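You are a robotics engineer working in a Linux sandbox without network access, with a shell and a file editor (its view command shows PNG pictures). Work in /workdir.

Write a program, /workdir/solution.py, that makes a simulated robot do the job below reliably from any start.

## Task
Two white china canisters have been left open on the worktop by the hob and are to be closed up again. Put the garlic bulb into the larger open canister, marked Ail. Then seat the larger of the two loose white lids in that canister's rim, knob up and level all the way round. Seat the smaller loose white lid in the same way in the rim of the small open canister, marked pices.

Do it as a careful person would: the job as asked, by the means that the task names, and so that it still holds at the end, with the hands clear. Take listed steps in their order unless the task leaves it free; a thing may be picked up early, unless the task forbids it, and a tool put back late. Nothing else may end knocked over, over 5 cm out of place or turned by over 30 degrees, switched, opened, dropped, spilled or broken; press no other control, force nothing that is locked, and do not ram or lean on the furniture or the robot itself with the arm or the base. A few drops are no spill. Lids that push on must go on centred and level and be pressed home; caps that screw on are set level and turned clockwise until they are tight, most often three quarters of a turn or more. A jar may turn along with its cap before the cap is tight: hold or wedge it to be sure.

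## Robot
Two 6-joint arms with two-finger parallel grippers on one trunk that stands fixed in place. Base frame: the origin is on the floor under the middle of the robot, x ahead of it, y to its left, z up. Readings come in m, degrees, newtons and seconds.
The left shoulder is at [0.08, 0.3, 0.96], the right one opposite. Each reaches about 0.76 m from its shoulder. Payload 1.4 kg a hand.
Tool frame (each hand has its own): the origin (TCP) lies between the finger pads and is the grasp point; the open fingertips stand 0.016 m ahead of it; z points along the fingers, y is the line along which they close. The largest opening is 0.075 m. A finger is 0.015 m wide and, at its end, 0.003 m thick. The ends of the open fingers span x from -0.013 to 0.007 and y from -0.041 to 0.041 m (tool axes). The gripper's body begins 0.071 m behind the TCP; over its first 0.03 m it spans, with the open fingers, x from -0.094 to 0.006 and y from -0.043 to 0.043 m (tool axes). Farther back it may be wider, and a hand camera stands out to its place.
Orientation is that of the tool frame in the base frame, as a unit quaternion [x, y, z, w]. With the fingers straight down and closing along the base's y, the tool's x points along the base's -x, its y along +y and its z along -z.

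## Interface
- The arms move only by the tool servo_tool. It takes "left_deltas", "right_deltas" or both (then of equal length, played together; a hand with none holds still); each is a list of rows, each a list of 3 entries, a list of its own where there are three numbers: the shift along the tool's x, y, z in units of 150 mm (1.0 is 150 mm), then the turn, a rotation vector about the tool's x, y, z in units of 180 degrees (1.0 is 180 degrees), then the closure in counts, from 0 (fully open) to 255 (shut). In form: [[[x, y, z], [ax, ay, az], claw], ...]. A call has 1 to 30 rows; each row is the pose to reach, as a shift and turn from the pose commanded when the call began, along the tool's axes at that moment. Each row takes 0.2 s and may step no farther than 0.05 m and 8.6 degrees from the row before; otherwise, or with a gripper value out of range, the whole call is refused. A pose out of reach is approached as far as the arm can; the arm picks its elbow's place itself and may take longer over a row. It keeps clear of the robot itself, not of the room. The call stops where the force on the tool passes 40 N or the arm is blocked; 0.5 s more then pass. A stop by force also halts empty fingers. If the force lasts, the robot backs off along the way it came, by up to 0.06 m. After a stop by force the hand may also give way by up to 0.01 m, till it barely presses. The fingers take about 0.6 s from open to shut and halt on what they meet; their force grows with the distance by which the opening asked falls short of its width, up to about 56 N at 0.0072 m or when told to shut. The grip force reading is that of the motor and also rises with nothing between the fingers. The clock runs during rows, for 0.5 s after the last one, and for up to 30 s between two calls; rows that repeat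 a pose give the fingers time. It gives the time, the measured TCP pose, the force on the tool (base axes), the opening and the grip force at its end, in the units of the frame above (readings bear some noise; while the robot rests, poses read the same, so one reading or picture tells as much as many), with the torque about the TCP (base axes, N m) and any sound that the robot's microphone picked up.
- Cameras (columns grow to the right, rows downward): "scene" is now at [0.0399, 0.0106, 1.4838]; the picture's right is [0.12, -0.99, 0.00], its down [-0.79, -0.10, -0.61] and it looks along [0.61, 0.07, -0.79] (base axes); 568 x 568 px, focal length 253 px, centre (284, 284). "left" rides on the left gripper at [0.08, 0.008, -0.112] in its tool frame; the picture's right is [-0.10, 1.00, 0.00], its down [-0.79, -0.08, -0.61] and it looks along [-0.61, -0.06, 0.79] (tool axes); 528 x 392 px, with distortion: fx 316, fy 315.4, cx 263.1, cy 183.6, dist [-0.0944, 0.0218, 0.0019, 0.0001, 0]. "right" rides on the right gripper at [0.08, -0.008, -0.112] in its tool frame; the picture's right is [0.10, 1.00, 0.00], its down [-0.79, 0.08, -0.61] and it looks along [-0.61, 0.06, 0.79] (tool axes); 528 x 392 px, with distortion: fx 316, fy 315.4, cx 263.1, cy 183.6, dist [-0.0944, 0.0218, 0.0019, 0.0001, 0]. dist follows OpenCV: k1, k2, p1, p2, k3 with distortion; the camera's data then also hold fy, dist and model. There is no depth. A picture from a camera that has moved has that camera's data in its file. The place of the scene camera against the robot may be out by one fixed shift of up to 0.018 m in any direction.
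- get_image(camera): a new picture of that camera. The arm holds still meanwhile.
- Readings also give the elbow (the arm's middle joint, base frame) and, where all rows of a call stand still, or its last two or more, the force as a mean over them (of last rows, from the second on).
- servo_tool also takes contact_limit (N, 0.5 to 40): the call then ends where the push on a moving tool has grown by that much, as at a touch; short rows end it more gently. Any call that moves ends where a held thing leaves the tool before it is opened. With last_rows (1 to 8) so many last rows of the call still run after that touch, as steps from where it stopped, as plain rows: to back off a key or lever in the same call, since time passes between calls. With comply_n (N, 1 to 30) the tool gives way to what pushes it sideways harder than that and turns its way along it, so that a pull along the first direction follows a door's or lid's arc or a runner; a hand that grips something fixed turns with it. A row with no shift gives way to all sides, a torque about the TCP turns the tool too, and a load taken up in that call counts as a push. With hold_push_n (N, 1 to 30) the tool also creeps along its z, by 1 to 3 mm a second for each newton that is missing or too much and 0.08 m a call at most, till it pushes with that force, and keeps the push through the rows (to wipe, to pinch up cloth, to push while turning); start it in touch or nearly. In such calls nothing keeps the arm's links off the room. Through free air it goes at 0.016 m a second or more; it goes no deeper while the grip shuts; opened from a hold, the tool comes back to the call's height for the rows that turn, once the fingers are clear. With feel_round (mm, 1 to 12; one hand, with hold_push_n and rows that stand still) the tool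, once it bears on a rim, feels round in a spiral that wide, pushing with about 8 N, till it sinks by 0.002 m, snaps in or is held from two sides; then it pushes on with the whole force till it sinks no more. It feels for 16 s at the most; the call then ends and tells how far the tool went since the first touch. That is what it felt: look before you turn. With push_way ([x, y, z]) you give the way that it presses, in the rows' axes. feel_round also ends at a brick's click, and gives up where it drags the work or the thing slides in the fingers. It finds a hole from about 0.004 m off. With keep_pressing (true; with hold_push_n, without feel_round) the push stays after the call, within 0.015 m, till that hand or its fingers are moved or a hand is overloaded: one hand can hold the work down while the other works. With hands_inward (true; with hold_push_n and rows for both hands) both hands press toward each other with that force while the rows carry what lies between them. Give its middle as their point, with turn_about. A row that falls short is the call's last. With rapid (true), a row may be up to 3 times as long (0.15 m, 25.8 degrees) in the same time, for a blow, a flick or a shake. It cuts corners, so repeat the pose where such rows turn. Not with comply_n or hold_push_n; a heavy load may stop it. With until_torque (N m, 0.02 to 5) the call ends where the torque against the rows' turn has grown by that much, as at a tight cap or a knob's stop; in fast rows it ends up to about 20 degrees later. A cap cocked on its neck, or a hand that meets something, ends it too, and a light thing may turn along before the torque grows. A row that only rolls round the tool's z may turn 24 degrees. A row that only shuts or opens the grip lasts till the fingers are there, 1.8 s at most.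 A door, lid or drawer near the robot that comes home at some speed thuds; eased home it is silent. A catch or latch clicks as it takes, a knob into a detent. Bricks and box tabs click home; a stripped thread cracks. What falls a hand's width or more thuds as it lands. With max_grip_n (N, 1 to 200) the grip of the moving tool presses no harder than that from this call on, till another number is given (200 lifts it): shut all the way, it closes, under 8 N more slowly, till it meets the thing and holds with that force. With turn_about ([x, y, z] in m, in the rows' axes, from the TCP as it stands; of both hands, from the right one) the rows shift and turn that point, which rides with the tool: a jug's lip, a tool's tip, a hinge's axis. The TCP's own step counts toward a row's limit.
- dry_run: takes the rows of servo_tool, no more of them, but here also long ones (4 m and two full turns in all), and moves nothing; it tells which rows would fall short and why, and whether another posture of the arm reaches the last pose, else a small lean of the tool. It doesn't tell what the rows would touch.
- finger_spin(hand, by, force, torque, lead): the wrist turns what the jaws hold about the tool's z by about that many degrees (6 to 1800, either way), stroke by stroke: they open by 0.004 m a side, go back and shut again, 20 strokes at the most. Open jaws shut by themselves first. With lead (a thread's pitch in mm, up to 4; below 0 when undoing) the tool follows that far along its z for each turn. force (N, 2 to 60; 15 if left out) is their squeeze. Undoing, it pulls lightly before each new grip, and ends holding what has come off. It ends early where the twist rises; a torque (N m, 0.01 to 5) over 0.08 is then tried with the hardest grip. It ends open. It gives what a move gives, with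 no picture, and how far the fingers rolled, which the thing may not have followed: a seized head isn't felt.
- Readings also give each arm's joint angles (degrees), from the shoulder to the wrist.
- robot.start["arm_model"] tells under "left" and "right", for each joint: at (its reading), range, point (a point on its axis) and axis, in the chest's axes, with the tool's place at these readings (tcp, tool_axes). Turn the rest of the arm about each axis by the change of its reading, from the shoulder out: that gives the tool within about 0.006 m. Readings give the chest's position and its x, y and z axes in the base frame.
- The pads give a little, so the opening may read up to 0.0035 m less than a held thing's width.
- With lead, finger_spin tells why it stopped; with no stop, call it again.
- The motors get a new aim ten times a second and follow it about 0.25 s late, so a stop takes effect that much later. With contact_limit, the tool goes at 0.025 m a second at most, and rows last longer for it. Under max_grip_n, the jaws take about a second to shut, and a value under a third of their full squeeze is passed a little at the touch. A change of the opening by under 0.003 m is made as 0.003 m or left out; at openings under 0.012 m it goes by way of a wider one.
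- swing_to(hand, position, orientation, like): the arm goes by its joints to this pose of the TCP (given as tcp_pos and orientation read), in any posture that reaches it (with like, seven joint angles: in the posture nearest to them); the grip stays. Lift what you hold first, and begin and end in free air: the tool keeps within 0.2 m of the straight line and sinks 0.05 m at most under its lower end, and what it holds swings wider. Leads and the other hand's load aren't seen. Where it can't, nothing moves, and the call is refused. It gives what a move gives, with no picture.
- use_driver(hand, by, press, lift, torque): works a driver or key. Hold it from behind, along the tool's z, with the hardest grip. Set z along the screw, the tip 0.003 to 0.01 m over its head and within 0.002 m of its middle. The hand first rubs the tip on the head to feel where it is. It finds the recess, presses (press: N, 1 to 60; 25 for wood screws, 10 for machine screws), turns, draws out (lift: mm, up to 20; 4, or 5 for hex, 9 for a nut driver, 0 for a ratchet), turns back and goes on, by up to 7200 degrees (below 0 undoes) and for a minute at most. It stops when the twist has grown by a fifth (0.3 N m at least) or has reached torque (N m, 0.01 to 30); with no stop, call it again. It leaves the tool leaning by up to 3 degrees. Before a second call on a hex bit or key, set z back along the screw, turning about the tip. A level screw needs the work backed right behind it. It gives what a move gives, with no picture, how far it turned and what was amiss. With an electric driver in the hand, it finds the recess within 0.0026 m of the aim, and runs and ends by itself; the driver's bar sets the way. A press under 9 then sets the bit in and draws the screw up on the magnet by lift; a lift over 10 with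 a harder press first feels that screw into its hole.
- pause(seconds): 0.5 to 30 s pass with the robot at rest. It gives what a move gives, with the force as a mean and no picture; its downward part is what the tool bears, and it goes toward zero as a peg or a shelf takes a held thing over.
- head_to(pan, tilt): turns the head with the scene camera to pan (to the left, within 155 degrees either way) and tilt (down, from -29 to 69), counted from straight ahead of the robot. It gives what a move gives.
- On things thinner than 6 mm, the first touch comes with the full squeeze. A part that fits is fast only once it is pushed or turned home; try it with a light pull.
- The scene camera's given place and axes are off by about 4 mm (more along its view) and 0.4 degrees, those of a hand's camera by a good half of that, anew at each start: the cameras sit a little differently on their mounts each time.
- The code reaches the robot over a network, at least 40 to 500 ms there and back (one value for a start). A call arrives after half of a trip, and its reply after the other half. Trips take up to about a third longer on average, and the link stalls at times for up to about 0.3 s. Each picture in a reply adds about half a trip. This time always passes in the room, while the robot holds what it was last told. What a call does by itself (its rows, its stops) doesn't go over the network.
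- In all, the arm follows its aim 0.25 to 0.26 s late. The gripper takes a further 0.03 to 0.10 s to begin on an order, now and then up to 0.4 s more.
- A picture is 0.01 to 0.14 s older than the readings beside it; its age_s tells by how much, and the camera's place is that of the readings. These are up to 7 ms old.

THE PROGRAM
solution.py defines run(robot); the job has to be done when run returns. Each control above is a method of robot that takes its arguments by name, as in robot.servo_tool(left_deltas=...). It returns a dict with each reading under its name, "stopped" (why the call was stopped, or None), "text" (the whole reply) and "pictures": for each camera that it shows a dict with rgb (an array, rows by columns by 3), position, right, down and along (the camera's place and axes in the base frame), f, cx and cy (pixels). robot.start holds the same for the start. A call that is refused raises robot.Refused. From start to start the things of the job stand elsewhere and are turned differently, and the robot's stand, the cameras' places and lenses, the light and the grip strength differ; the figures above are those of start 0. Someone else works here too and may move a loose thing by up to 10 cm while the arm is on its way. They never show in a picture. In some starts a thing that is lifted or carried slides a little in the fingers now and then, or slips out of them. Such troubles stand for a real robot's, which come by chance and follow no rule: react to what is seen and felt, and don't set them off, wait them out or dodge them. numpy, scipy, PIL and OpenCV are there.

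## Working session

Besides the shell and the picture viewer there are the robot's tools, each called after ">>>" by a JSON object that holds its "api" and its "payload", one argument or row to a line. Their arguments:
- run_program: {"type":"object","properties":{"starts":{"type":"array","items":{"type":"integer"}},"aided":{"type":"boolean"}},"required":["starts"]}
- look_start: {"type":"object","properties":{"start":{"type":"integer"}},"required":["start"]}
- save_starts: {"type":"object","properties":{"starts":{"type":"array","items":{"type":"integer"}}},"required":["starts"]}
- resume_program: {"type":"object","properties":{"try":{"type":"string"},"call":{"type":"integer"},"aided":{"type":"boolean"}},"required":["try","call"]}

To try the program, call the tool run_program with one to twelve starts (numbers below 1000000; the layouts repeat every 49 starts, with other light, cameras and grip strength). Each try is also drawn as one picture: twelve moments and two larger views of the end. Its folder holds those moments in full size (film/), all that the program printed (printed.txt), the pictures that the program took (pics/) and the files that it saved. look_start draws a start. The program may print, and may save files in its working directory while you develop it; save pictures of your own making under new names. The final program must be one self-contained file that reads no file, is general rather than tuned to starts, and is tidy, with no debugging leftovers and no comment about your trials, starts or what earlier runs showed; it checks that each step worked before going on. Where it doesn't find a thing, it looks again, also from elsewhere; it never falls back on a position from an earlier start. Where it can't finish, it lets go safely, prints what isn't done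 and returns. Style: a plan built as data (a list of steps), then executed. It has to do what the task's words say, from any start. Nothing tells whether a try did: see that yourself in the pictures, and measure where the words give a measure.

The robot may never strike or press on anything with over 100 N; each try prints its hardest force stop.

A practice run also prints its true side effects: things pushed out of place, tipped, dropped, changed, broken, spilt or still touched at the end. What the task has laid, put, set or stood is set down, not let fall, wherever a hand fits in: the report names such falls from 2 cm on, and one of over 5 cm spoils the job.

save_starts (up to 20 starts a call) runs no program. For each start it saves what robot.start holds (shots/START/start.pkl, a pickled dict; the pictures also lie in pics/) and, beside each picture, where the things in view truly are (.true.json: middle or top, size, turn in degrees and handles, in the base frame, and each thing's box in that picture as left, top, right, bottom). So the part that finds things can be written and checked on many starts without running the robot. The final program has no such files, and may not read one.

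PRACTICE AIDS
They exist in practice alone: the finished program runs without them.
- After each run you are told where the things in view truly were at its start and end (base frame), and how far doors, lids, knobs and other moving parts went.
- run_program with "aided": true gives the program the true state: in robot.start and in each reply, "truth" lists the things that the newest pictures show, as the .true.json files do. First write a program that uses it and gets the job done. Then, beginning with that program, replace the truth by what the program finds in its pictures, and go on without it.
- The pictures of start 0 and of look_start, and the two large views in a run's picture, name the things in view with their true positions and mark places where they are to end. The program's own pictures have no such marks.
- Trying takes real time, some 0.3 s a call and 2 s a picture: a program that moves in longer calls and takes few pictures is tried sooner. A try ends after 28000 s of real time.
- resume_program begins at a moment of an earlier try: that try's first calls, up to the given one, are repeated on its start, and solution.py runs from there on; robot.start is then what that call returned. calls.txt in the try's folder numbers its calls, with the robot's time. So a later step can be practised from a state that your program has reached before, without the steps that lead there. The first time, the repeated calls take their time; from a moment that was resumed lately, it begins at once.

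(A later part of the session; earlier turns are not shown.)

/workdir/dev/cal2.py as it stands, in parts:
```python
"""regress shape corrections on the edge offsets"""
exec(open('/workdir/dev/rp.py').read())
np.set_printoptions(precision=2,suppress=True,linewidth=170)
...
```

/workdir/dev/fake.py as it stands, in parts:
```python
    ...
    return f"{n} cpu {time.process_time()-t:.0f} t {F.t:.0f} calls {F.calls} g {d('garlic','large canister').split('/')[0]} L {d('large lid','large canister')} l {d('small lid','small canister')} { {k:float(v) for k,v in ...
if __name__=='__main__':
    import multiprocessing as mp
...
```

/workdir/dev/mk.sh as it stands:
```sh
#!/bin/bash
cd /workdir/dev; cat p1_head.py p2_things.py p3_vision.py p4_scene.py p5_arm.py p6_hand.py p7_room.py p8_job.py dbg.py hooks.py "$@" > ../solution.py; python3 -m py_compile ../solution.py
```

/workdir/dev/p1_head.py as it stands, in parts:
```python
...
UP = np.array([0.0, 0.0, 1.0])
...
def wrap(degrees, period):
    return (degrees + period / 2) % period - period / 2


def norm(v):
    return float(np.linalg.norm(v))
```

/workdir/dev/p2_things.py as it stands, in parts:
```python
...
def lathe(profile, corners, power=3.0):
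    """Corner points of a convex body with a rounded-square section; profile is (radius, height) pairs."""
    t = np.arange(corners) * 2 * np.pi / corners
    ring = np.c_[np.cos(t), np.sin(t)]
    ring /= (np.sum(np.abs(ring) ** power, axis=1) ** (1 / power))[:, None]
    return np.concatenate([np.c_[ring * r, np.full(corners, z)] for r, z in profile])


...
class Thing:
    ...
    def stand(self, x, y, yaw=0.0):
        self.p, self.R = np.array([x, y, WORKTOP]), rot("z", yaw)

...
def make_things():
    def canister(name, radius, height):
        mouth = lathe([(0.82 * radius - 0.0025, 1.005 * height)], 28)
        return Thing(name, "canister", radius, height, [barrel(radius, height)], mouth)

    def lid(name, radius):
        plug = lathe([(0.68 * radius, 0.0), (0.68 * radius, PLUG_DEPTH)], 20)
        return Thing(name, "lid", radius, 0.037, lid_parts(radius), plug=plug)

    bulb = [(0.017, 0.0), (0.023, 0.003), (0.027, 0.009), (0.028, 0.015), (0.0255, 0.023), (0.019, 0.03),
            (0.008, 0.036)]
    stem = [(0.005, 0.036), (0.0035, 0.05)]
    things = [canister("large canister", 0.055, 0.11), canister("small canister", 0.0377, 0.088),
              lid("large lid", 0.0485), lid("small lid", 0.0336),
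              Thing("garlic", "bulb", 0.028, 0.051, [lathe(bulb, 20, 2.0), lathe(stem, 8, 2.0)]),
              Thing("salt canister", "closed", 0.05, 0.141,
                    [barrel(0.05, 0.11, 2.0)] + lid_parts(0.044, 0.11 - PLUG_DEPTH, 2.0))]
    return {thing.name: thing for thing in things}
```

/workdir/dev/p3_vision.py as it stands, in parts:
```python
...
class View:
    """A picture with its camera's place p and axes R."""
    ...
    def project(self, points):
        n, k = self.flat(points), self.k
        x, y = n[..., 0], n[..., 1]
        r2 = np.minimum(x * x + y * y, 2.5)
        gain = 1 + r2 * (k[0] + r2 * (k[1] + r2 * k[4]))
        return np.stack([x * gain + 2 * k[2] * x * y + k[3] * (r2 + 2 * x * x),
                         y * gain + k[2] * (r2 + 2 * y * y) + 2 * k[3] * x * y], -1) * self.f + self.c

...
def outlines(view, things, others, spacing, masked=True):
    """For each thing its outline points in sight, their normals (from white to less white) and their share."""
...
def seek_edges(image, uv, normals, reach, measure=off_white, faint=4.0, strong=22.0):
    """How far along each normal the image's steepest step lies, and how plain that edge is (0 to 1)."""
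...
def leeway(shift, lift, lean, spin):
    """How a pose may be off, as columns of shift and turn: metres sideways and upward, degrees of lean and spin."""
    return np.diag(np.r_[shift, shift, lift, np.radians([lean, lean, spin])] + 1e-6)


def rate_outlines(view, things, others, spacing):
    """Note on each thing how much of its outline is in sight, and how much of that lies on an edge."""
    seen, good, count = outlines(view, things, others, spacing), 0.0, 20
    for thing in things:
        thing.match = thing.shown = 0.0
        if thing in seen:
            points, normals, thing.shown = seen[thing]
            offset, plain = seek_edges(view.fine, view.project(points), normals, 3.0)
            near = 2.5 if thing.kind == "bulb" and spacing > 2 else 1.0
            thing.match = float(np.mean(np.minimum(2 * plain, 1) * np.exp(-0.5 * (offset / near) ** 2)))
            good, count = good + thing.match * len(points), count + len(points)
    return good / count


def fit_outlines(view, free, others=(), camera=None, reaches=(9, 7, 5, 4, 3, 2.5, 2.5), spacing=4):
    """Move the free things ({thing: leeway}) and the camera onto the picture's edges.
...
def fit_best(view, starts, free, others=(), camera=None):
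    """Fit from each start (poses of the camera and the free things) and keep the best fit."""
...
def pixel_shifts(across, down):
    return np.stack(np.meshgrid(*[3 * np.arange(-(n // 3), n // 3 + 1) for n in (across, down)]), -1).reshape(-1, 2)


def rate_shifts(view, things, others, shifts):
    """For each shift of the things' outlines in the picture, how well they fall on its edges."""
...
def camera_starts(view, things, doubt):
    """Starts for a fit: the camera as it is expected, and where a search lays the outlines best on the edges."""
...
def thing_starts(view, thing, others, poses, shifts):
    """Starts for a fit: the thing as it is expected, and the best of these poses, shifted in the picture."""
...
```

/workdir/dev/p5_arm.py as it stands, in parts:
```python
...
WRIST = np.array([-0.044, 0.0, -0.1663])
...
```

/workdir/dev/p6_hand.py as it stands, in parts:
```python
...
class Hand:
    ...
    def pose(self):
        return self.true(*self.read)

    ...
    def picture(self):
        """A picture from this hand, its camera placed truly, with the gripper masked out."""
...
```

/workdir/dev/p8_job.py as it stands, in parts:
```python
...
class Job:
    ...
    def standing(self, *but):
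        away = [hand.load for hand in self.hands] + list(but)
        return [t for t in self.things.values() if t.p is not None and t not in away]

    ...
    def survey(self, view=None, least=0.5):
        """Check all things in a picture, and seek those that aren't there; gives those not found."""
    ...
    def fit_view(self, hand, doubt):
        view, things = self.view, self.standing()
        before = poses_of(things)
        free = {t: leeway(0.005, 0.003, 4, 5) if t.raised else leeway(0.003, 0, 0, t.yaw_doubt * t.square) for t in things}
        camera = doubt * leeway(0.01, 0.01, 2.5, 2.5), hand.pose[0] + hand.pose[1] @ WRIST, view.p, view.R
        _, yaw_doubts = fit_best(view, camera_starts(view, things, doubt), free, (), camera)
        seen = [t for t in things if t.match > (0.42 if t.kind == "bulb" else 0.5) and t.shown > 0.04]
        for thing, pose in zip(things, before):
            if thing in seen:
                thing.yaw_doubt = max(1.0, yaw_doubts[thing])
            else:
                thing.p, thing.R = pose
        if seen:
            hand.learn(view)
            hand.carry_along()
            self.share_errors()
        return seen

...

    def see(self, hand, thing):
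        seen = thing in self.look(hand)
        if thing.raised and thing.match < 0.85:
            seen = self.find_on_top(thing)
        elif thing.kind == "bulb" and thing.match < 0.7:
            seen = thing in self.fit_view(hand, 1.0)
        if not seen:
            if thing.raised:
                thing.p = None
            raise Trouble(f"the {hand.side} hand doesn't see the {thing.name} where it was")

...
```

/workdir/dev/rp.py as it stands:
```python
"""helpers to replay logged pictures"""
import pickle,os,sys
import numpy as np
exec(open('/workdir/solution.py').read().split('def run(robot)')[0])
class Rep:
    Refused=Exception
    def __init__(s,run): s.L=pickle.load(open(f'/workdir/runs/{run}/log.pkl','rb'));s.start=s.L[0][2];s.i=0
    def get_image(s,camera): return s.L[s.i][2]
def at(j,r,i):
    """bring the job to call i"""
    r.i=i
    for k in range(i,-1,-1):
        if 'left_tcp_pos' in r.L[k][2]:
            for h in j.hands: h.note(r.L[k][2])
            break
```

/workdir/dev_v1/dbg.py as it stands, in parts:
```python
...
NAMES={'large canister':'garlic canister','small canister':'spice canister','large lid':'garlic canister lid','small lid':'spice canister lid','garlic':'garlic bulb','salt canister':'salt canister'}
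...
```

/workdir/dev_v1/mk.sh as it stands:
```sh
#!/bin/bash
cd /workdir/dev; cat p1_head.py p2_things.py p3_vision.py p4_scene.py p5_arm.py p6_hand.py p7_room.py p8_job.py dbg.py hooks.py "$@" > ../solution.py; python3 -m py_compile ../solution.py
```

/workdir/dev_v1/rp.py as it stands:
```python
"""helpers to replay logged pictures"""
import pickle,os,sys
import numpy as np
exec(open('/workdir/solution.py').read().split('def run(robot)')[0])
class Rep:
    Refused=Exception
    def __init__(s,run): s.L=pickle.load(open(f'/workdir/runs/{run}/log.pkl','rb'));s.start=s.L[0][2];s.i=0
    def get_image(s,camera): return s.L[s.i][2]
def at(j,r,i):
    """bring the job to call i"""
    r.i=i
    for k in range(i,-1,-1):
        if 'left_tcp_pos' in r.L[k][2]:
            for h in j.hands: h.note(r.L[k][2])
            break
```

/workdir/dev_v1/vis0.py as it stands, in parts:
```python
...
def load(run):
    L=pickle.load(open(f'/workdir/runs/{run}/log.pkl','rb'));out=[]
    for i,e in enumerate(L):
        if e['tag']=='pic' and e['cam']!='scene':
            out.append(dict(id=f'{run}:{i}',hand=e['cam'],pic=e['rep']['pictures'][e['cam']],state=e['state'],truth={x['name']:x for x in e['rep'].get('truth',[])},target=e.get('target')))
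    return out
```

View /tmp/m.png

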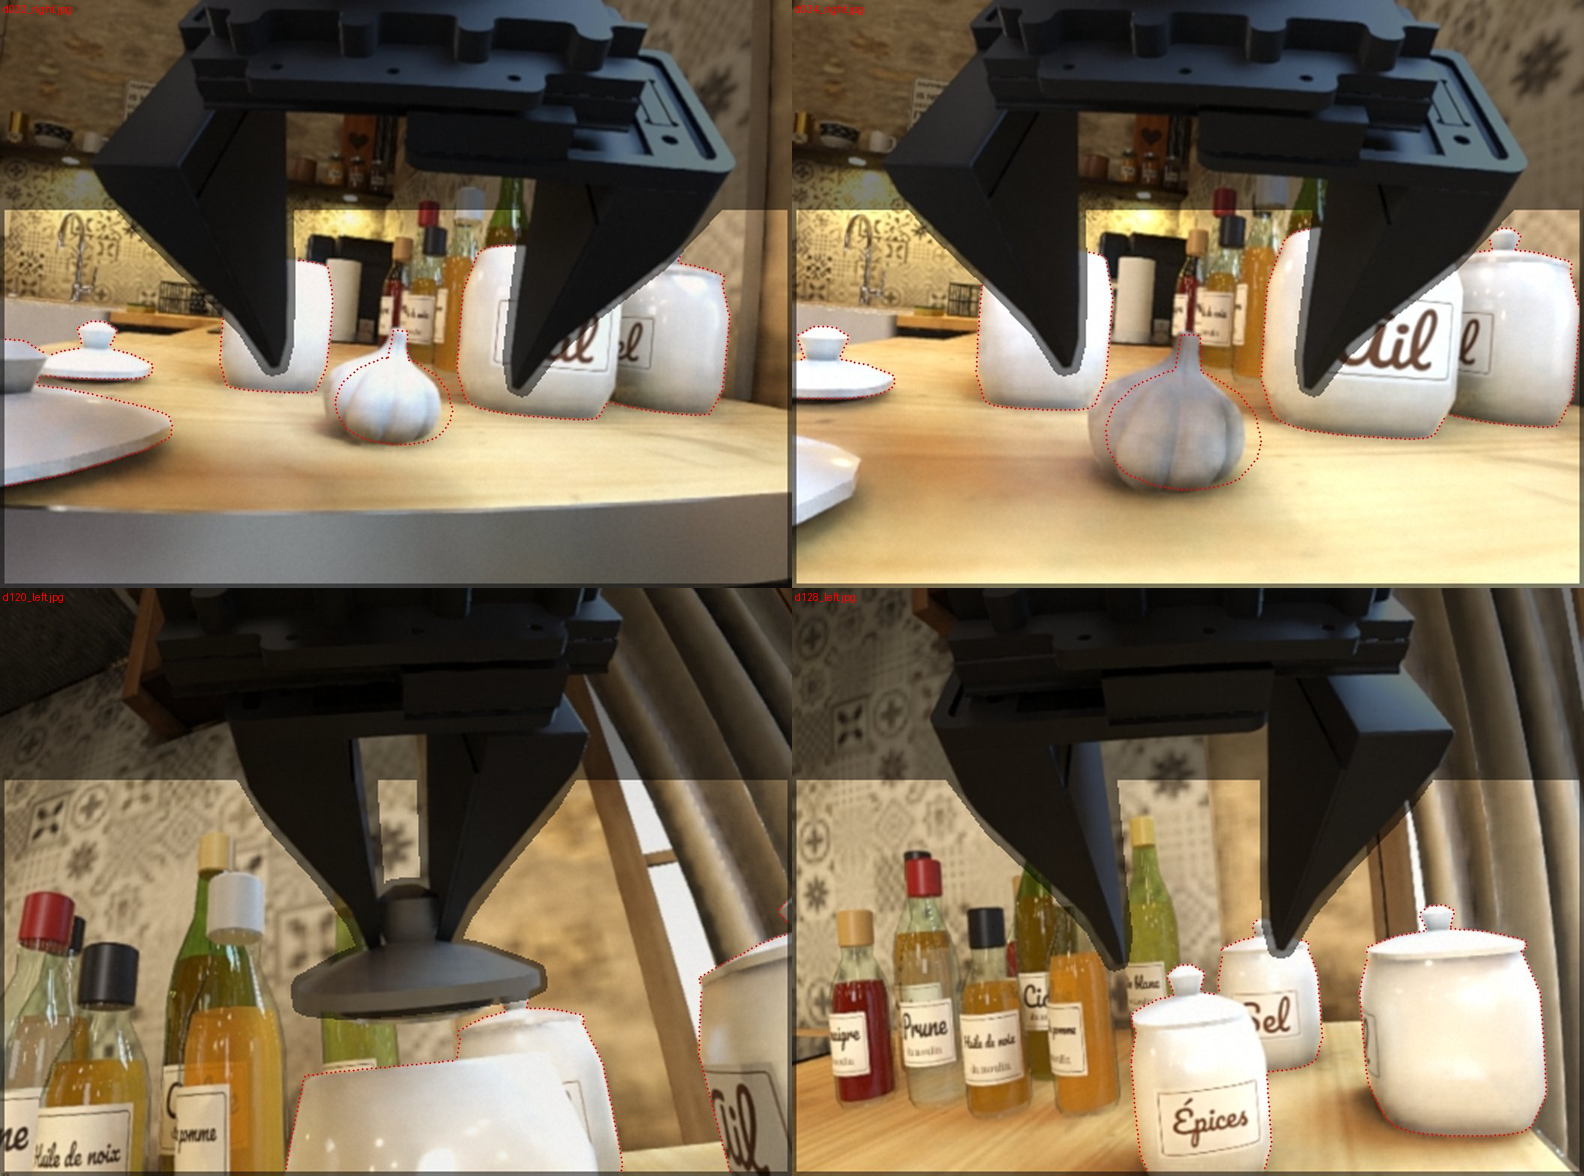

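```bash
cd /workdir; grep -h "slipped" runs/*/printed.txt | sed 's/.*: //' | sort | uniq -c; grep -l "garlic slipped" runs/*/printed.txt; grep -h "TROUBLE" runs/02[6-9]*/dbg.txt | sed 's/.*TROUBLE //' | sort | uniq -c | sort -rn; python3 - <<'E'
import pickle,glob
for d in sorted(glob.glob('/workdir/runs/02[0-9]_*')):
    try: L=pickle.load(open(d+'/log.pkl','rb'))
    except Exception: continue
    T={};out=[]
    for i,(n,k,rep) in enumerate(L):
        if n=='servo_tool' and 'held thing' in (rep.get('stopped') or ''):
            b=dict(T);after={}
            for n2,k2,r2 in L[i:i+8]:
                for x in r2.get('truth',[]): after[x['name']]=x
            side='left' if 'left_deltas' in k else 'right'
            nm=min((m for m in b if 'lid' in m and 'salt' not in m or 'bulb' in m),key=lambda m:sum((a-c)**2 for a,c in zip(b[m]['centre'],L[i-1][2].get(side+'_tcp_pos',L[i-2][2].get(side+'_tcp_pos')))))
            print(d[-11:],i,'%.0fs'%rep['time'],nm,'tcp',[round(x,2) for x in rep[side+'_tcp_pos']],'->',after.get(nm,{}).get('centre'),after.get(nm,{}).get('tilt'))
        for x in rep.get('truth',[]): T[x['name']]=x
E
```

```text
      4 the large lid slipped out of the right hand
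      9 the small lid slipped out of the left hand
      2 the small lid slipped out of the right hand
     15 no hand can bring the garlic to the large canister
      9 the small lid slipped out of the left hand
      8 the large canister isn't to be seen
      6 the right hand doesn't see the large lid where it was
      6 no hand can bring the small lid to the small canister
      4 the right hand doesn't see the garlic where it was
      4 the large lid slipped out of the right hand
      3 the large lid isn't seated true
      2 the small lid slipped out of the right hand
      2 the left hand doesn't see the small lid where it was
      2 the left hand doesn't reach the garlic that way
      2 the left hand didn't get hold of the garlic
      1 the small lid isn't seated true
      1 the right hand doesn't see the large canister where it was
/026_start3 45 114s garlic canister lid tcp [0.42, 0.03, 1.07] -> [0.445, 0.055, 0.918] 0
/026_start3 60 147s garlic canister lid tcp [0.44, 0.05, 0.97] -> [0.438, 0.132, 0.918] 0
/026_start6 98 220s spice canister lid tcp [0.51, 0.05, 0.99] -> [0.487, 0.022, 0.918] 0
/026_start7 110 249s spice canister lid tcp [0.69, 0.08, 1.09] -> [0.706, 0.087, 1.0] 0
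027_start19 99 277s spice canister lid tcp [0.56, -0.04, 1.07] -> [0.563, 0.008, 0.918] 0
027_start19 114 312s spice canister lid tcp [0.56, -0.07, 1.09] -> [0.569, -0.044, 0.918] 0
/027_start7 75 195s garlic canister lid tcp [0.54, -0.15, 1.08] -> [0.556, -0.151, 0.918] 0
028_start12 73 168s spice canister lid tcp [0.35, 0.16, 0.97] -> [0.344, 0.169, 0.918] 0
028_start22 69 148s spice canister lid tcp [0.36, 0.11, 0.97] -> [0.357, 0.11, 0.918] 0
028_start23 75 160s spice canister lid tcp [0.43, 0.1, 0.97] -> [0.439, 0.105, 0.918] 0
028_start25 122 256s spice canister lid tcp [0.51, 0.2, 1.05] -> [0.503, 0.175, 0.918] 0
028_start26 76 161s spice canister lid tcp [0.45, 0.15, 1.04] -> [0.429, 0.166, 0.918] 0
028_start31 67 149s garlic canister lid tcp [0.5, -0.04, 0.99] -> [0.498, -0.046, 0.918] 0
028_start31 121 237s spice canister lid tcp [0.56, 0.19, 1.02] -> [0.538, 0.189, 0.918] 0
029_start45 83 196s spice canister lid tcp [0.44, 0.16, 0.98] -> [0.449, 0.157, 0.918] 0
```

```bash
cd /workdir; cat > /tmp/gcal.py <<'E'
exec(open('/workdir/dev/rp.py').read())
exec(open('/workdir/dev/dbg.py').read())
import glob,copy
D=[]
for d in sorted(glob.glob('/workdir/runs/02[6-9]_*')):
    run=d.split('/')[-1]
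    r=Rep(run);j=Job(r);T={};cnt=0
    for i,(n,k,rep) in enumerate(r.L):
        for x in rep.get('truth',[]): T[x['name']]=x
        if n!='get_image' or k['camera']=='scene': continue
        at(j,r,i);h=j.hands[k['camera']=='right']
        g=T['garlic bulb']
        if g['centre'][2]>.927 or norm(np.array(g['centre'][:2])-T['garlic canister']['centre'][:2])<.03: continue
        v=h.picture()
        if norm(h.read[0]-g['centre'])>.13 or h.opening<.06 or cnt>5: continue
        for nm,t in j.things.items():
            t.p=None
            if NAMES[nm] in T: z=T[NAMES[nm]];t.stand(*z['centre'][:2],z['yaw'])
        G_=j.things['garlic'];ts=j.standing();cam=leeway(.015,.015,3,3),h.pose[0]+h.pose[1]@WRIST,v.p,v.R
        free={t:leeway(.0003 if t is not G_ else .004,0,0,.3) for t in ts}
        fit_best(v,camera_starts(v,ts,1.6),free,(),cam)
        if sum(t.shown*(t.match>.75) for t in ts if t is not G_)<.8: continue
        v.rgb=v.rgb.astype(np.uint8);v.pale=v.wood=None;v.soft=v.soft.astype(np.float16);v.fine=v.fine.astype(np.float16);v.open=v.open.astype(np.uint8);cnt+=1
        D.append((run,i,v.__dict__,{t.name:(t.p,t.R) for t in ts},np.array(g['centre']),g['yaw']))
print(len(D));pickle.dump(D,open('/tmp/gcal.pkl','wb'))
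E
OMP_NUM_THREADS=1 python3 /tmp/gcal.py; cat > /tmp/gcal2.py <<'E'
exec(open('/workdir/dev/rp.py').read())
np.set_printoptions(precision=2,suppress=True,linewidth=170)
D=pickle.load(open('/tmp/gcal.pkl','rb'))
def load(vd,poses):
    v=View.__new__(View);v.__dict__.update(vd)
    for k in ('fine','open','soft'): setattr(v,k,getattr(v,k).astype(np.float32))
    T=make_things();ts=[]
    for n,p in poses.items(): T[n].p,T[n].R=p;ts.append(T[n])
    ts.remove(T['garlic']);return v,T['garlic'],ts
if __name__=='__main__':
  tiles=[]
  for run,i,vd,poses,c,yaw in D:
    v,g,ts=load(vd,poses);g.stand(*c[:2]);a=wrap(yaw-math.degrees(math.atan2(*(c-v.p)[1::-1])),360)
    u=v.project(g.at(.025));s=316*.042/norm(c-v.p)
    M=np.array([[-80/s,0,80+u[0]*80/s],[0,-80/s,80+u[1]*80/s]]);im=cv2.warpAffine(v.rgb,M,(160,160))
    for P in outlines(v,[g],[],2)[g][:1]:
        for w in v.project(P): cv2.circle(im,tuple((M@[*w,1]).astype(int).tolist()),0,(255,0,0),-1)
    cv2.putText(im,'%d'%a,(2,14),0,.5,(0,255,0),1);tiles.append((a,im))
  tiles=[t for _,t in sorted(tiles,key=lambda t:t[0])];tiles=[tiles[int(k)] for k in np.linspace(0,len(tiles)-1,40)]
  cv2.imwrite('/tmp/m.png',np.vstack([np.hstack(tiles[k:k+10]) for k in range(0,40,10)])[...,::-1])
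E
python3 /tmp/gcal2.py
```

```text
44
```

View /tmp/m.png

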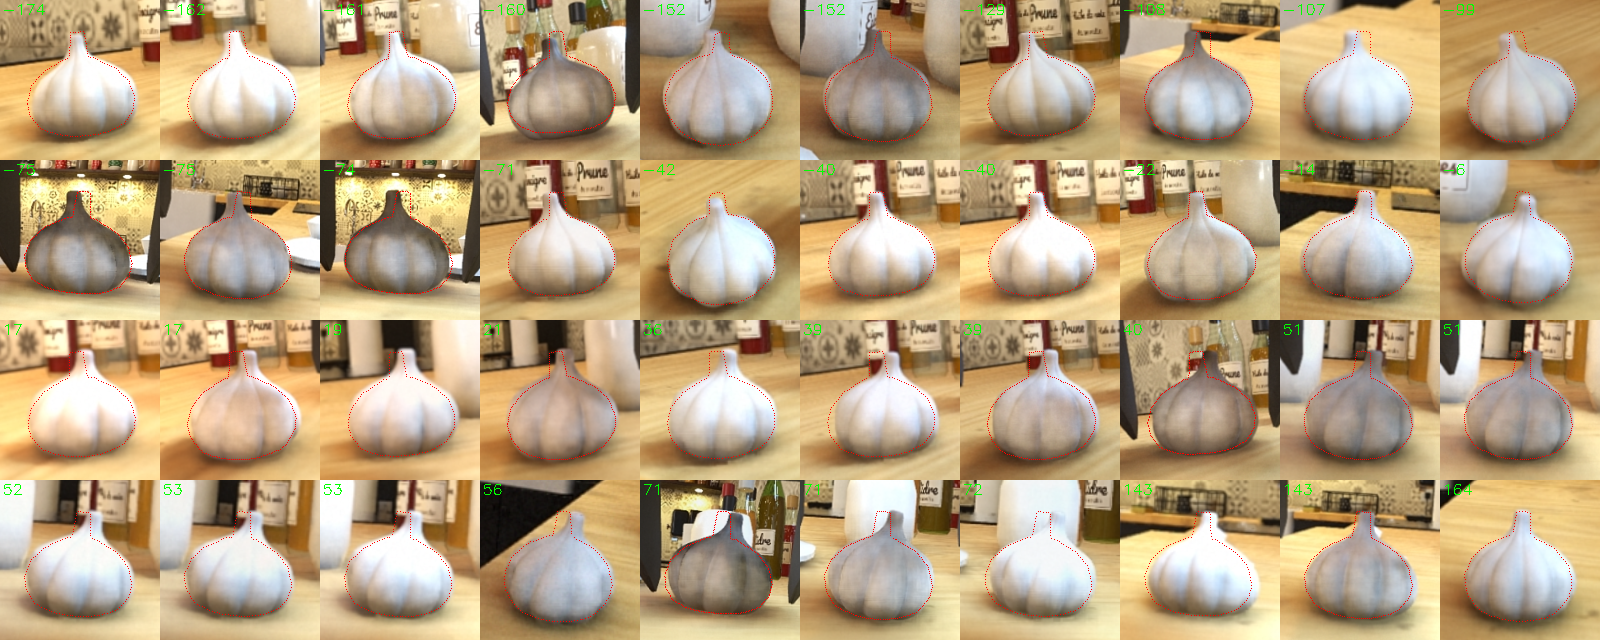

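```bash
cd /workdir/dev; python3 - <<'E'
def sub(f,a,b):
    s=open(f).read();assert s.count(a)==1,(f,a,s.count(a));open(f,'w').write(s.replace(a,b))
sub('p2_things.py','''    stem = [(0.005, 0.036), (0.0035, 0.05)]
''','')
sub('p2_things.py','[lathe(bulb, 20, 2.0), lathe(stem, 8, 2.0)]','[lathe(bulb, 20, 2.0)]')
sub('p8_job.py','''    def see(self, hand, thing):''','''    def find_nearby(self, thing):
        """Seek a thing on the worktop close round its place, in the last picture from a hand."""
        view, others, steps = self.view, self.standing(thing), np.linspace(-0.012, 0.012, 7)
        poses = [(thing.p + (x, y, 0), thing.R) for x in steps for y in steps]
        starts = thing_starts(view, thing, others, poses, pixel_shifts(0, 0))
        fit_best(view, starts, {thing: leeway(0.003, 0, 0, 0)}, others)

    def see(self, hand, thing):''')
sub('p8_job.py','''            seen = thing in self.fit_view(hand, 1.0)''','''            self.find_nearby(thing)
            seen = thing in self.fit_view(hand, 1.0)''')
E
./mk.sh; cat > /tmp/gcal3.py <<'E'
__name__='x';exec(open('/tmp/gcal2.py').read())
rng=np.random.default_rng(0)
class J: pass
for mode in ('stem','nostem','search'):
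    E=[];M=[]
    for run,i,vd,poses,c,yaw in D:
        v,g,ts=load(vd,poses)
        if mode=='stem': g.parts=g.parts+[lathe([(0.005, 0.036), (0.0035, 0.05)],8,2.)]
        for a in (0,90,180,270):
            w=v.R[:2,2]/norm(v.R[:2,2]);R=np.array([w,[-w[1],w[0]]]);o=R.T@[math.cos(math.radians(a)),math.sin(math.radians(a))]*.007
            g.stand(*(c[:2]+o));fit_outlines(v,{g:leeway(.003,0,0,0)},ts)
            if mode=='search' and g.match<.7:
                j=J();j.view=v;j.standing=lambda t:ts;Job.find_nearby(j,g)
            E.append(R@(g.p[:2]-c[:2])*1000);M.append(g.match)
    E=np.array(E);print(mode,'mean',E.mean(0),'sd',E.std(0),'max',abs(E).max(0),'match pct',np.percentile(M,[0,5,25,50]))
E
OMP_NUM_THREADS=1 python3 /tmp/gcal3.py
```

```text
stem mean [ 0.02 -0.12] sd [4.68 4.5 ] max [7.36 7.95] match pct [0.17 0.22 0.33 0.44]
nostem mean [ 0.01 -0.11] sd [4.69 4.66] max [7.33 7.35] match pct [0.16 0.19 0.32 0.41]
search mean [ 3.62 -0.82] sd [4.06 1.38] max [21.4   5.76] match pct [0.49 0.56 0.64 0.71]
```

```bash
cd /workdir; cat > /tmp/gcal4.py <<'E'
__name__='x';exec(open('/tmp/gcal2.py').read())
# mean edge offset (mm) by height on the bulb, at the true pose
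rows=[]
for run,i,vd,poses,c,yaw in D:
    v,g,ts=load(vd,poses);g.stand(*c[:2]);fit_outlines(v,{g:leeway(.001,0,0,0)},ts)
    P,N,_=outlines(v,[g],ts,2)[g];off,pl=seek_edges(v.fine,v.project(P),N,6)
    rows.append(np.c_[-N[:,1]*-1,off*norm(c-v.p)/316*1000,pl,np.full(len(pl),v.p[2]-.9<.075)])
r=np.vstack(rows)
for low in (0,1):
  for a,b in zip(np.linspace(-1,.75,8),np.linspace(-.75,1.001,8)):
    s=r[(r[:,0]>=a)&(r[:,0]<b)&(r[:,3]==low)];print(low,'up %.2f'%((a+b)/2),len(s),'med off %.2f'%np.median(s[s[:,2]>.3,1]),'iqr',np.percentile(s[s[:,2]>.3,1],[25,75]),'plain %.2f'%s[:,2].mean())
for dep in (-.006,-.003,0,.003,.006,.009):
    M=[]
    for run,i,vd,poses,c,yaw in D:
        v,g,ts=load(vd,poses);w=v.R[:2,2]/norm(v.R[:2,2]);g.stand(*(c[:2]+dep*w));rate_outlines(v,[g],ts,4);M.append((g.match,rate_shifts(v,[g],ts,np.zeros((1,2)))[0]))
    print(dep,np.mean(M,0))
E
OMP_NUM_THREADS=1 python3 /tmp/gcal4.py
```

```text
0 up -0.88 286 med off -0.19 iqr [-1.29  0.53] plain 0.94
0 up -0.62 129 med off 0.33 iqr [-0.86  1.  ] plain 0.97
0 up -0.37 60 med off 0.14 iqr [-0.29  0.99] plain 1.00
0 up -0.12 63 med off 0.53 iqr [-0.44  1.1 ] plain 0.96
0 up 0.13 64 med off 0.58 iqr [-0.05  1.31] plain 0.94
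0 up 0.38 82 med off 0.84 iqr [0.22 1.24] plain 0.97
0 up 0.63 92 med off 0.98 iqr [0.58 1.49] plain 0.96
0 up 0.88 286 med off 1.22 iqr [0.75 1.83] plain 0.79
1 up -0.88 1385 med off -0.77 iqr [-1.57  0.07] plain 0.82
1 up -0.62 433 med off -0.25 iqr [-1.24  0.46] plain 0.73
1 up -0.37 161 med off -0.06 iqr [-1.64  0.54] plain 0.73
1 up -0.12 284 med off 0.03 iqr [-1.04  0.72] plain 0.76
1 up 0.13 248 med off 0.58 iqr [-0.36  1.37] plain 0.76
1 up 0.38 239 med off 0.62 iqr [-0.22  1.64] plain 0.79
1 up 0.63 522 med off 1.04 iqr [0.31 1.93] plain 0.89
1 up 0.88 1055 med off 1.28 iqr [0.5  2.06] plain 0.73
-0.006 [0.44 0.24]
-0.003 [0.54 0.3 ]
0 [0.62 0.37]
0.003 [0.63 0.41]
0.006 [0.61 0.42]
0.009 [0.56 0.41]
```

```bash
cd /workdir/dev; python3 - <<'E'
def sub(f,a,b):
    s=open(f).read();assert s.count(a)==1,(f,a,s.count(a));open(f,'w').write(s.replace(a,b))
sub('p2_things.py','''    bulb = [(0.017, 0.0), (0.023, 0.003), (0.027, 0.009), (0.028, 0.015), (0.0255, 0.023), (0.019, 0.03),
            (0.008, 0.036)]
''','''    bulb = [(0.0165, 0.0007), (0.0228, 0.0037), (0.027, 0.0097), (0.0282, 0.016), (0.0257, 0.0239), (0.0192, 0.0311),
            (0.008, 0.0377)]
''')
sub('p8_job.py','''        view, others, steps = self.view, self.standing(thing), np.linspace(-0.012, 0.012, 7)
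        poses = [(thing.p + (x, y, 0), thing.R) for x in steps for y in steps]
''','''        view, others, across = self.view, self.standing(thing), np.cross(UP, thing.p - self.view.p)
        poses = [(thing.p + aside * across / norm(across), thing.R) for aside in np.linspace(-0.012, 0.012, 13)]
''')
sub('p8_job.py','on the worktop close round its place','on the worktop to either side of its place')
E
./mk.sh; cd ..; OMP_NUM_THREADS=1 python3 /tmp/gcal4.py; OMP_NUM_THREADS=1 python3 /tmp/gcal3.py
```

```text
0 up -0.88 294 med off 0.41 iqr [-0.85  1.15] plain 0.95
0 up -0.62 118 med off 0.94 iqr [-0.36  1.56] plain 0.98
0 up -0.37 65 med off 0.24 iqr [-0.46  1.07] plain 1.00
0 up -0.12 66 med off 0.57 iqr [-0.29  1.13] plain 0.97
0 up 0.13 61 med off 0.35 iqr [-0.25  0.72] plain 0.94
0 up 0.38 79 med off 0.28 iqr [-0.36  0.7 ] plain 0.97
0 up 0.63 109 med off 0.19 iqr [-0.22  0.89] plain 0.91
0 up 0.88 274 med off 0.11 iqr [-0.28  0.74] plain 0.83
1 up -0.88 1364 med off -0.16 iqr [-0.97  0.64] plain 0.83
1 up -0.62 482 med off 0.12 iqr [-0.88  0.79] plain 0.75
1 up -0.37 219 med off -0.19 iqr [-1.33  0.57] plain 0.75
1 up -0.12 205 med off 0.28 iqr [-0.62  0.84] plain 0.76
1 up 0.13 237 med off 0.29 iqr [-0.68  0.96] plain 0.77
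1 up 0.38 238 med off 0.17 iqr [-0.59  1.  ] plain 0.80
1 up 0.63 528 med off 0.30 iqr [-0.38  1.11] plain 0.91
1 up 0.88 1083 med off 0.22 iqr [-0.52  1.02] plain 0.78
-0.006 [0.56 0.31]
-0.003 [0.66 0.38]
0 [0.69 0.43]
0.003 [0.67 0.45]
0.006 [0.61 0.44]
0.009 [0.55 0.41]
stem mean [ 0.12 -0.15] sd [4.5  4.59] max [7.36 7.7 ] match pct [0.16 0.22 0.32 0.49]
nostem mean [ 0.11 -0.12] sd [4.5  4.68] max [7.36 7.34] match pct [0.15 0.22 0.31 0.46]
search mean [ 0.23 -0.58] sd [4.2  1.05] max [7.68 4.5 ] match pct [0.34 0.48 0.66 0.73]
```

```bash
cd /workdir; cat > /tmp/gcal5.py <<'E'
__name__='x';exec(open('/tmp/gcal2.py').read())
for o in ((.007,0),(-.007,0),(.003,0),(0,.003),(0,.007)):
    E=[]
    for run,i,vd,poses,c,yaw in D:
        v,g,ts=load(vd,poses);w=v.R[:2,2]/norm(v.R[:2,2]);R=np.array([w,[-w[1],w[0]]])
        g.stand(*(c[:2]+R.T@o));fit_outlines(v,{g:leeway(.003,0,0,0)},ts);E.append(R@(g.p[:2]-c[:2])*1000)
    print(o,np.percentile(E,[10,50,90],axis=0).T.ravel())
E
OMP_NUM_THREADS=1 python3 /tmp/gcal5.py
```

```text
(0.007, 0) [ 5.87  6.61  6.95 -1.4  -0.29  0.18]
(-0.007, 0) [-6.86 -6.34 -5.03 -1.37 -0.35  0.27]
(0.003, 0) [ 1.65  2.61  3.18 -1.46 -0.5   0.48]
(0, 0.003) [-0.89  0.    0.31  0.14  1.45  2.53]
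(0, 0.007) [-0.39 -0.    0.28  6.35  6.75  7.03]
```

```bash
cd /workdir; cat > /tmp/gcal5.py <<'E'
__name__='x';exec(open('/tmp/gcal2.py').read())
for lee in (.006,.012):
  for o in ((0,0),(.007,0),(-.007,0),(0,.003),(0,.007)):
    E=[]
    for run,i,vd,poses,c,yaw in D:
        v,g,ts=load(vd,poses);w=v.R[:2,2]/norm(v.R[:2,2]);R=np.array([w,[-w[1],w[0]]])
        g.stand(*(c[:2]+R.T@o));fit_outlines(v,{g:leeway(lee,0,0,0)},ts);E.append(R@(g.p[:2]-c[:2])*1000)
    print(lee,o,np.percentile(E,[0,10,50,90,100],axis=0).T.ravel())
E
OMP_NUM_THREADS=1 python3 /tmp/gcal5.py
```

```text
0.006 (0, 0) [-3.17 -1.48 -0.26  1.56  2.61 -3.05 -1.77 -0.58  0.91  1.32]
0.006 (0.007, 0) [-0.01  2.45  4.5   6.37  7.05 -2.81 -2.06 -0.78  0.63  1.76]
0.006 (-0.007, 0) [-7.91 -6.46 -3.83 -1.86 -0.31 -2.57 -1.63 -0.18  0.67  1.69]
0.006 (0, 0.003) [-2.98 -1.46 -0.3   1.42  2.49 -2.9  -1.52 -0.23  1.18  1.95]
0.006 (0, 0.007) [-2.98 -1.34 -0.01  1.09  2.52 -1.16  0.21  2.64  6.87  8.1 ]
0.012 (0, 0) [-3.76 -1.83 -0.38  2.81  4.73 -3.16 -1.87 -0.64  0.81  1.33]
0.012 (0.007, 0) [-3.38 -1.24  1.83  4.9   7.22 -3.12 -1.97 -0.74  0.81  1.14]
0.012 (-0.007, 0) [-10.58  -4.03  -1.75   0.88   2.46  -3.02  -1.67  -0.54   0.96   1.39]
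0.012 (0, 0.003) [-7.01 -1.83 -0.14  2.8   4.77 -3.1  -1.82 -0.6   1.11  1.34]
0.012 (0, 0.007) [-3.77 -2.24 -0.43  2.02  5.04 -1.95 -1.33 -0.06  3.65  7.07]
```

```bash
cd /workdir/dev; python3 - <<'E'
def sub(f,a,b):
    s=open(f).read();assert s.count(a)==1,(f,a,s.count(a));open(f,'w').write(s.replace(a,b))
sub('p8_job.py','''        free = {t: leeway(0.005, 0.003, 4, 5) if t.raised else leeway(0.003, 0, 0, t.yaw_doubt * t.square) for t in things}
''','''        free = {t: standing_leeway(t) for t in things}
''')
sub('p8_job.py','{thing: leeway(0.003, 0, 0, 0)}, others)','{thing: standing_leeway(thing)}, others)')
sub('p3_vision.py','''def rate_outlines(''','''def standing_leeway(thing):
    """How the pose of a thing that isn't held may be off."""
    if thing.raised:
        return leeway(0.005, 0.003, 4, 5)
    return leeway(0.007 if thing.kind == "bulb" else 0.003, 0, 0, thing.yaw_doubt * thing.square)


def rate_outlines(''')
E
./mk.sh; cd ..; cat > /tmp/hs.py <<'E'
exec(open('/workdir/dev/rp.py').read())
exec(open('/workdir/dev/dbg.py').read())
import glob
seen=set()
for d in sorted(sum([glob.glob('/workdir/runs/%s*'%a) for a in sys.argv[1:]],[]),reverse=True):
    run=d.split('/')[-1]
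    if run[4:] in seen: continue
    seen.add(run[4:]);r=Rep(run);j=Job(r)
    i=next(i for i,(n,k,rep) in enumerate(r.L) if n=='get_image');at(j,r,i);miss=j.survey()
    T={x['name']:x for _,_,rep in r.L[:i+1] for x in rep.get('truth',[])}
    e={t.name:(t.p[:2]-T[NAMES[t.name]]['centre'][:2])*1000 for t in j.things.values() if t.p is not None and NAMES[t.name] in T}
    m=np.mean([v for k,v in e.items() if k not in('garlic','salt canister')],0)
    print(run[4:],'g',e.get('garlic',m+99)-m,'%.2f'%j.things['garlic'].merit,'worst %.1f'%max(norm(v-m) for k,v in e.items() if k!='garlic'),'least %.2f'%min(t.merit for t in j.things.values()),[t.name for t in miss] or '',end=' | ' if len(seen)%2 else '\n')
E
OMP_NUM_THREADS=1 python3 /tmp/hs.py 026 027 028 029
```

```text
start45 g [1.  0.6] 0.87 worst 1.8 least 0.82  | start44 g [-0.4 -1.6] 0.96 worst 2.8 least 0.82 
start43 g [1.5 3.4] 0.89 worst 3.5 least 0.80  | start42 g [ 0.1 -3.2] 0.89 worst 3.6 least 0.87 
start41 g [2.7 0.6] 0.93 worst 2.2 least 0.88  | start40 g [ 3.3 -0.5] 0.92 worst 2.8 least 0.68 
start38 g [-1.8  0.9] 0.98 worst 9.9 least 0.75  | start37 g [-0.5  1.1] 0.91 worst 5.6 least 0.86 
start36 g [ 2.8 -0.4] 0.93 worst 2.0 least 0.76  | start35 g [ 1.3 -2.3] 0.87 worst 3.0 least 0.63 
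start33 g [0.1 1. ] 0.97 worst 1.8 least 0.87  | start32 g [-1.2  0.6] 0.91 worst 4.4 least 0.84 
start31 g [ 1.3 -1.2] 0.96 worst 1.1 least 0.86  | start30 g [-0.5  2.7] 0.92 worst 3.2 least 0.83 
start29 g [0.  1.4] 0.85 worst 0.9 least 0.83  | start28 g [1.1 4.6] 0.94 worst 3.8 least 0.85 
start26 g [3.1 0.4] 0.89 worst 1.7 least 0.85  | start25 g [ 1.5 -1.9] 0.98 worst 6.5 least 0.84 
start23 g [2.5 4.4] 0.86 worst 1.8 least 0.83  | start22 g [4.1 9.5] 0.95 worst 5.0 least 0.82 
start21 g [-1.4 -2.7] 0.89 worst 3.2 least 0.81  | start20 g [3.6 3. ] 0.94 worst 3.5 least 0.80 
start12 g [-0.5  0.6] 0.94 worst 1.0 least 0.81  | start7 g [1.1 0. ] 0.92 worst 4.1 least 0.73 
start46 g [0.5 0.4] 0.95 worst 3.9 least 0.85  | start19 g [1.3 0.7] 0.97 worst 1.4 least 0.84 
start17 g [-0.5  3.9] 0.97 worst 3.5 least 0.61  | start16 g [-3.2  0.4] 0.96 worst 2.3 least 0.88 
start14 g [2.7 1.4] 0.82 worst 1.3 least 0.81  | start13 g [1.  3.7] 0.89 worst 2.4 least 0.65 
start11 g [0.4 1. ] 0.98 worst 2.6 least 0.83  | start10 g [3. 1.] 0.89 worst 3.0 least 0.77 
start9 g [ 2.  -1.7] 0.89 worst 4.4 least 0.80  | start6 g [-2.9 -1.5] 0.88 worst 1.3 least 0.87 
start4 g [1.7 2. ] 0.90 worst 1.8 least 0.88  | start3 g [ 0.8 -0.4] 0.95 worst 0.9 least 0.79 
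start1 g [2.4 5.3] 0.93 worst 2.7 least 0.84  | start0 g [-0.4  3.9] 0.95 worst 11.6 least 0.79 
```

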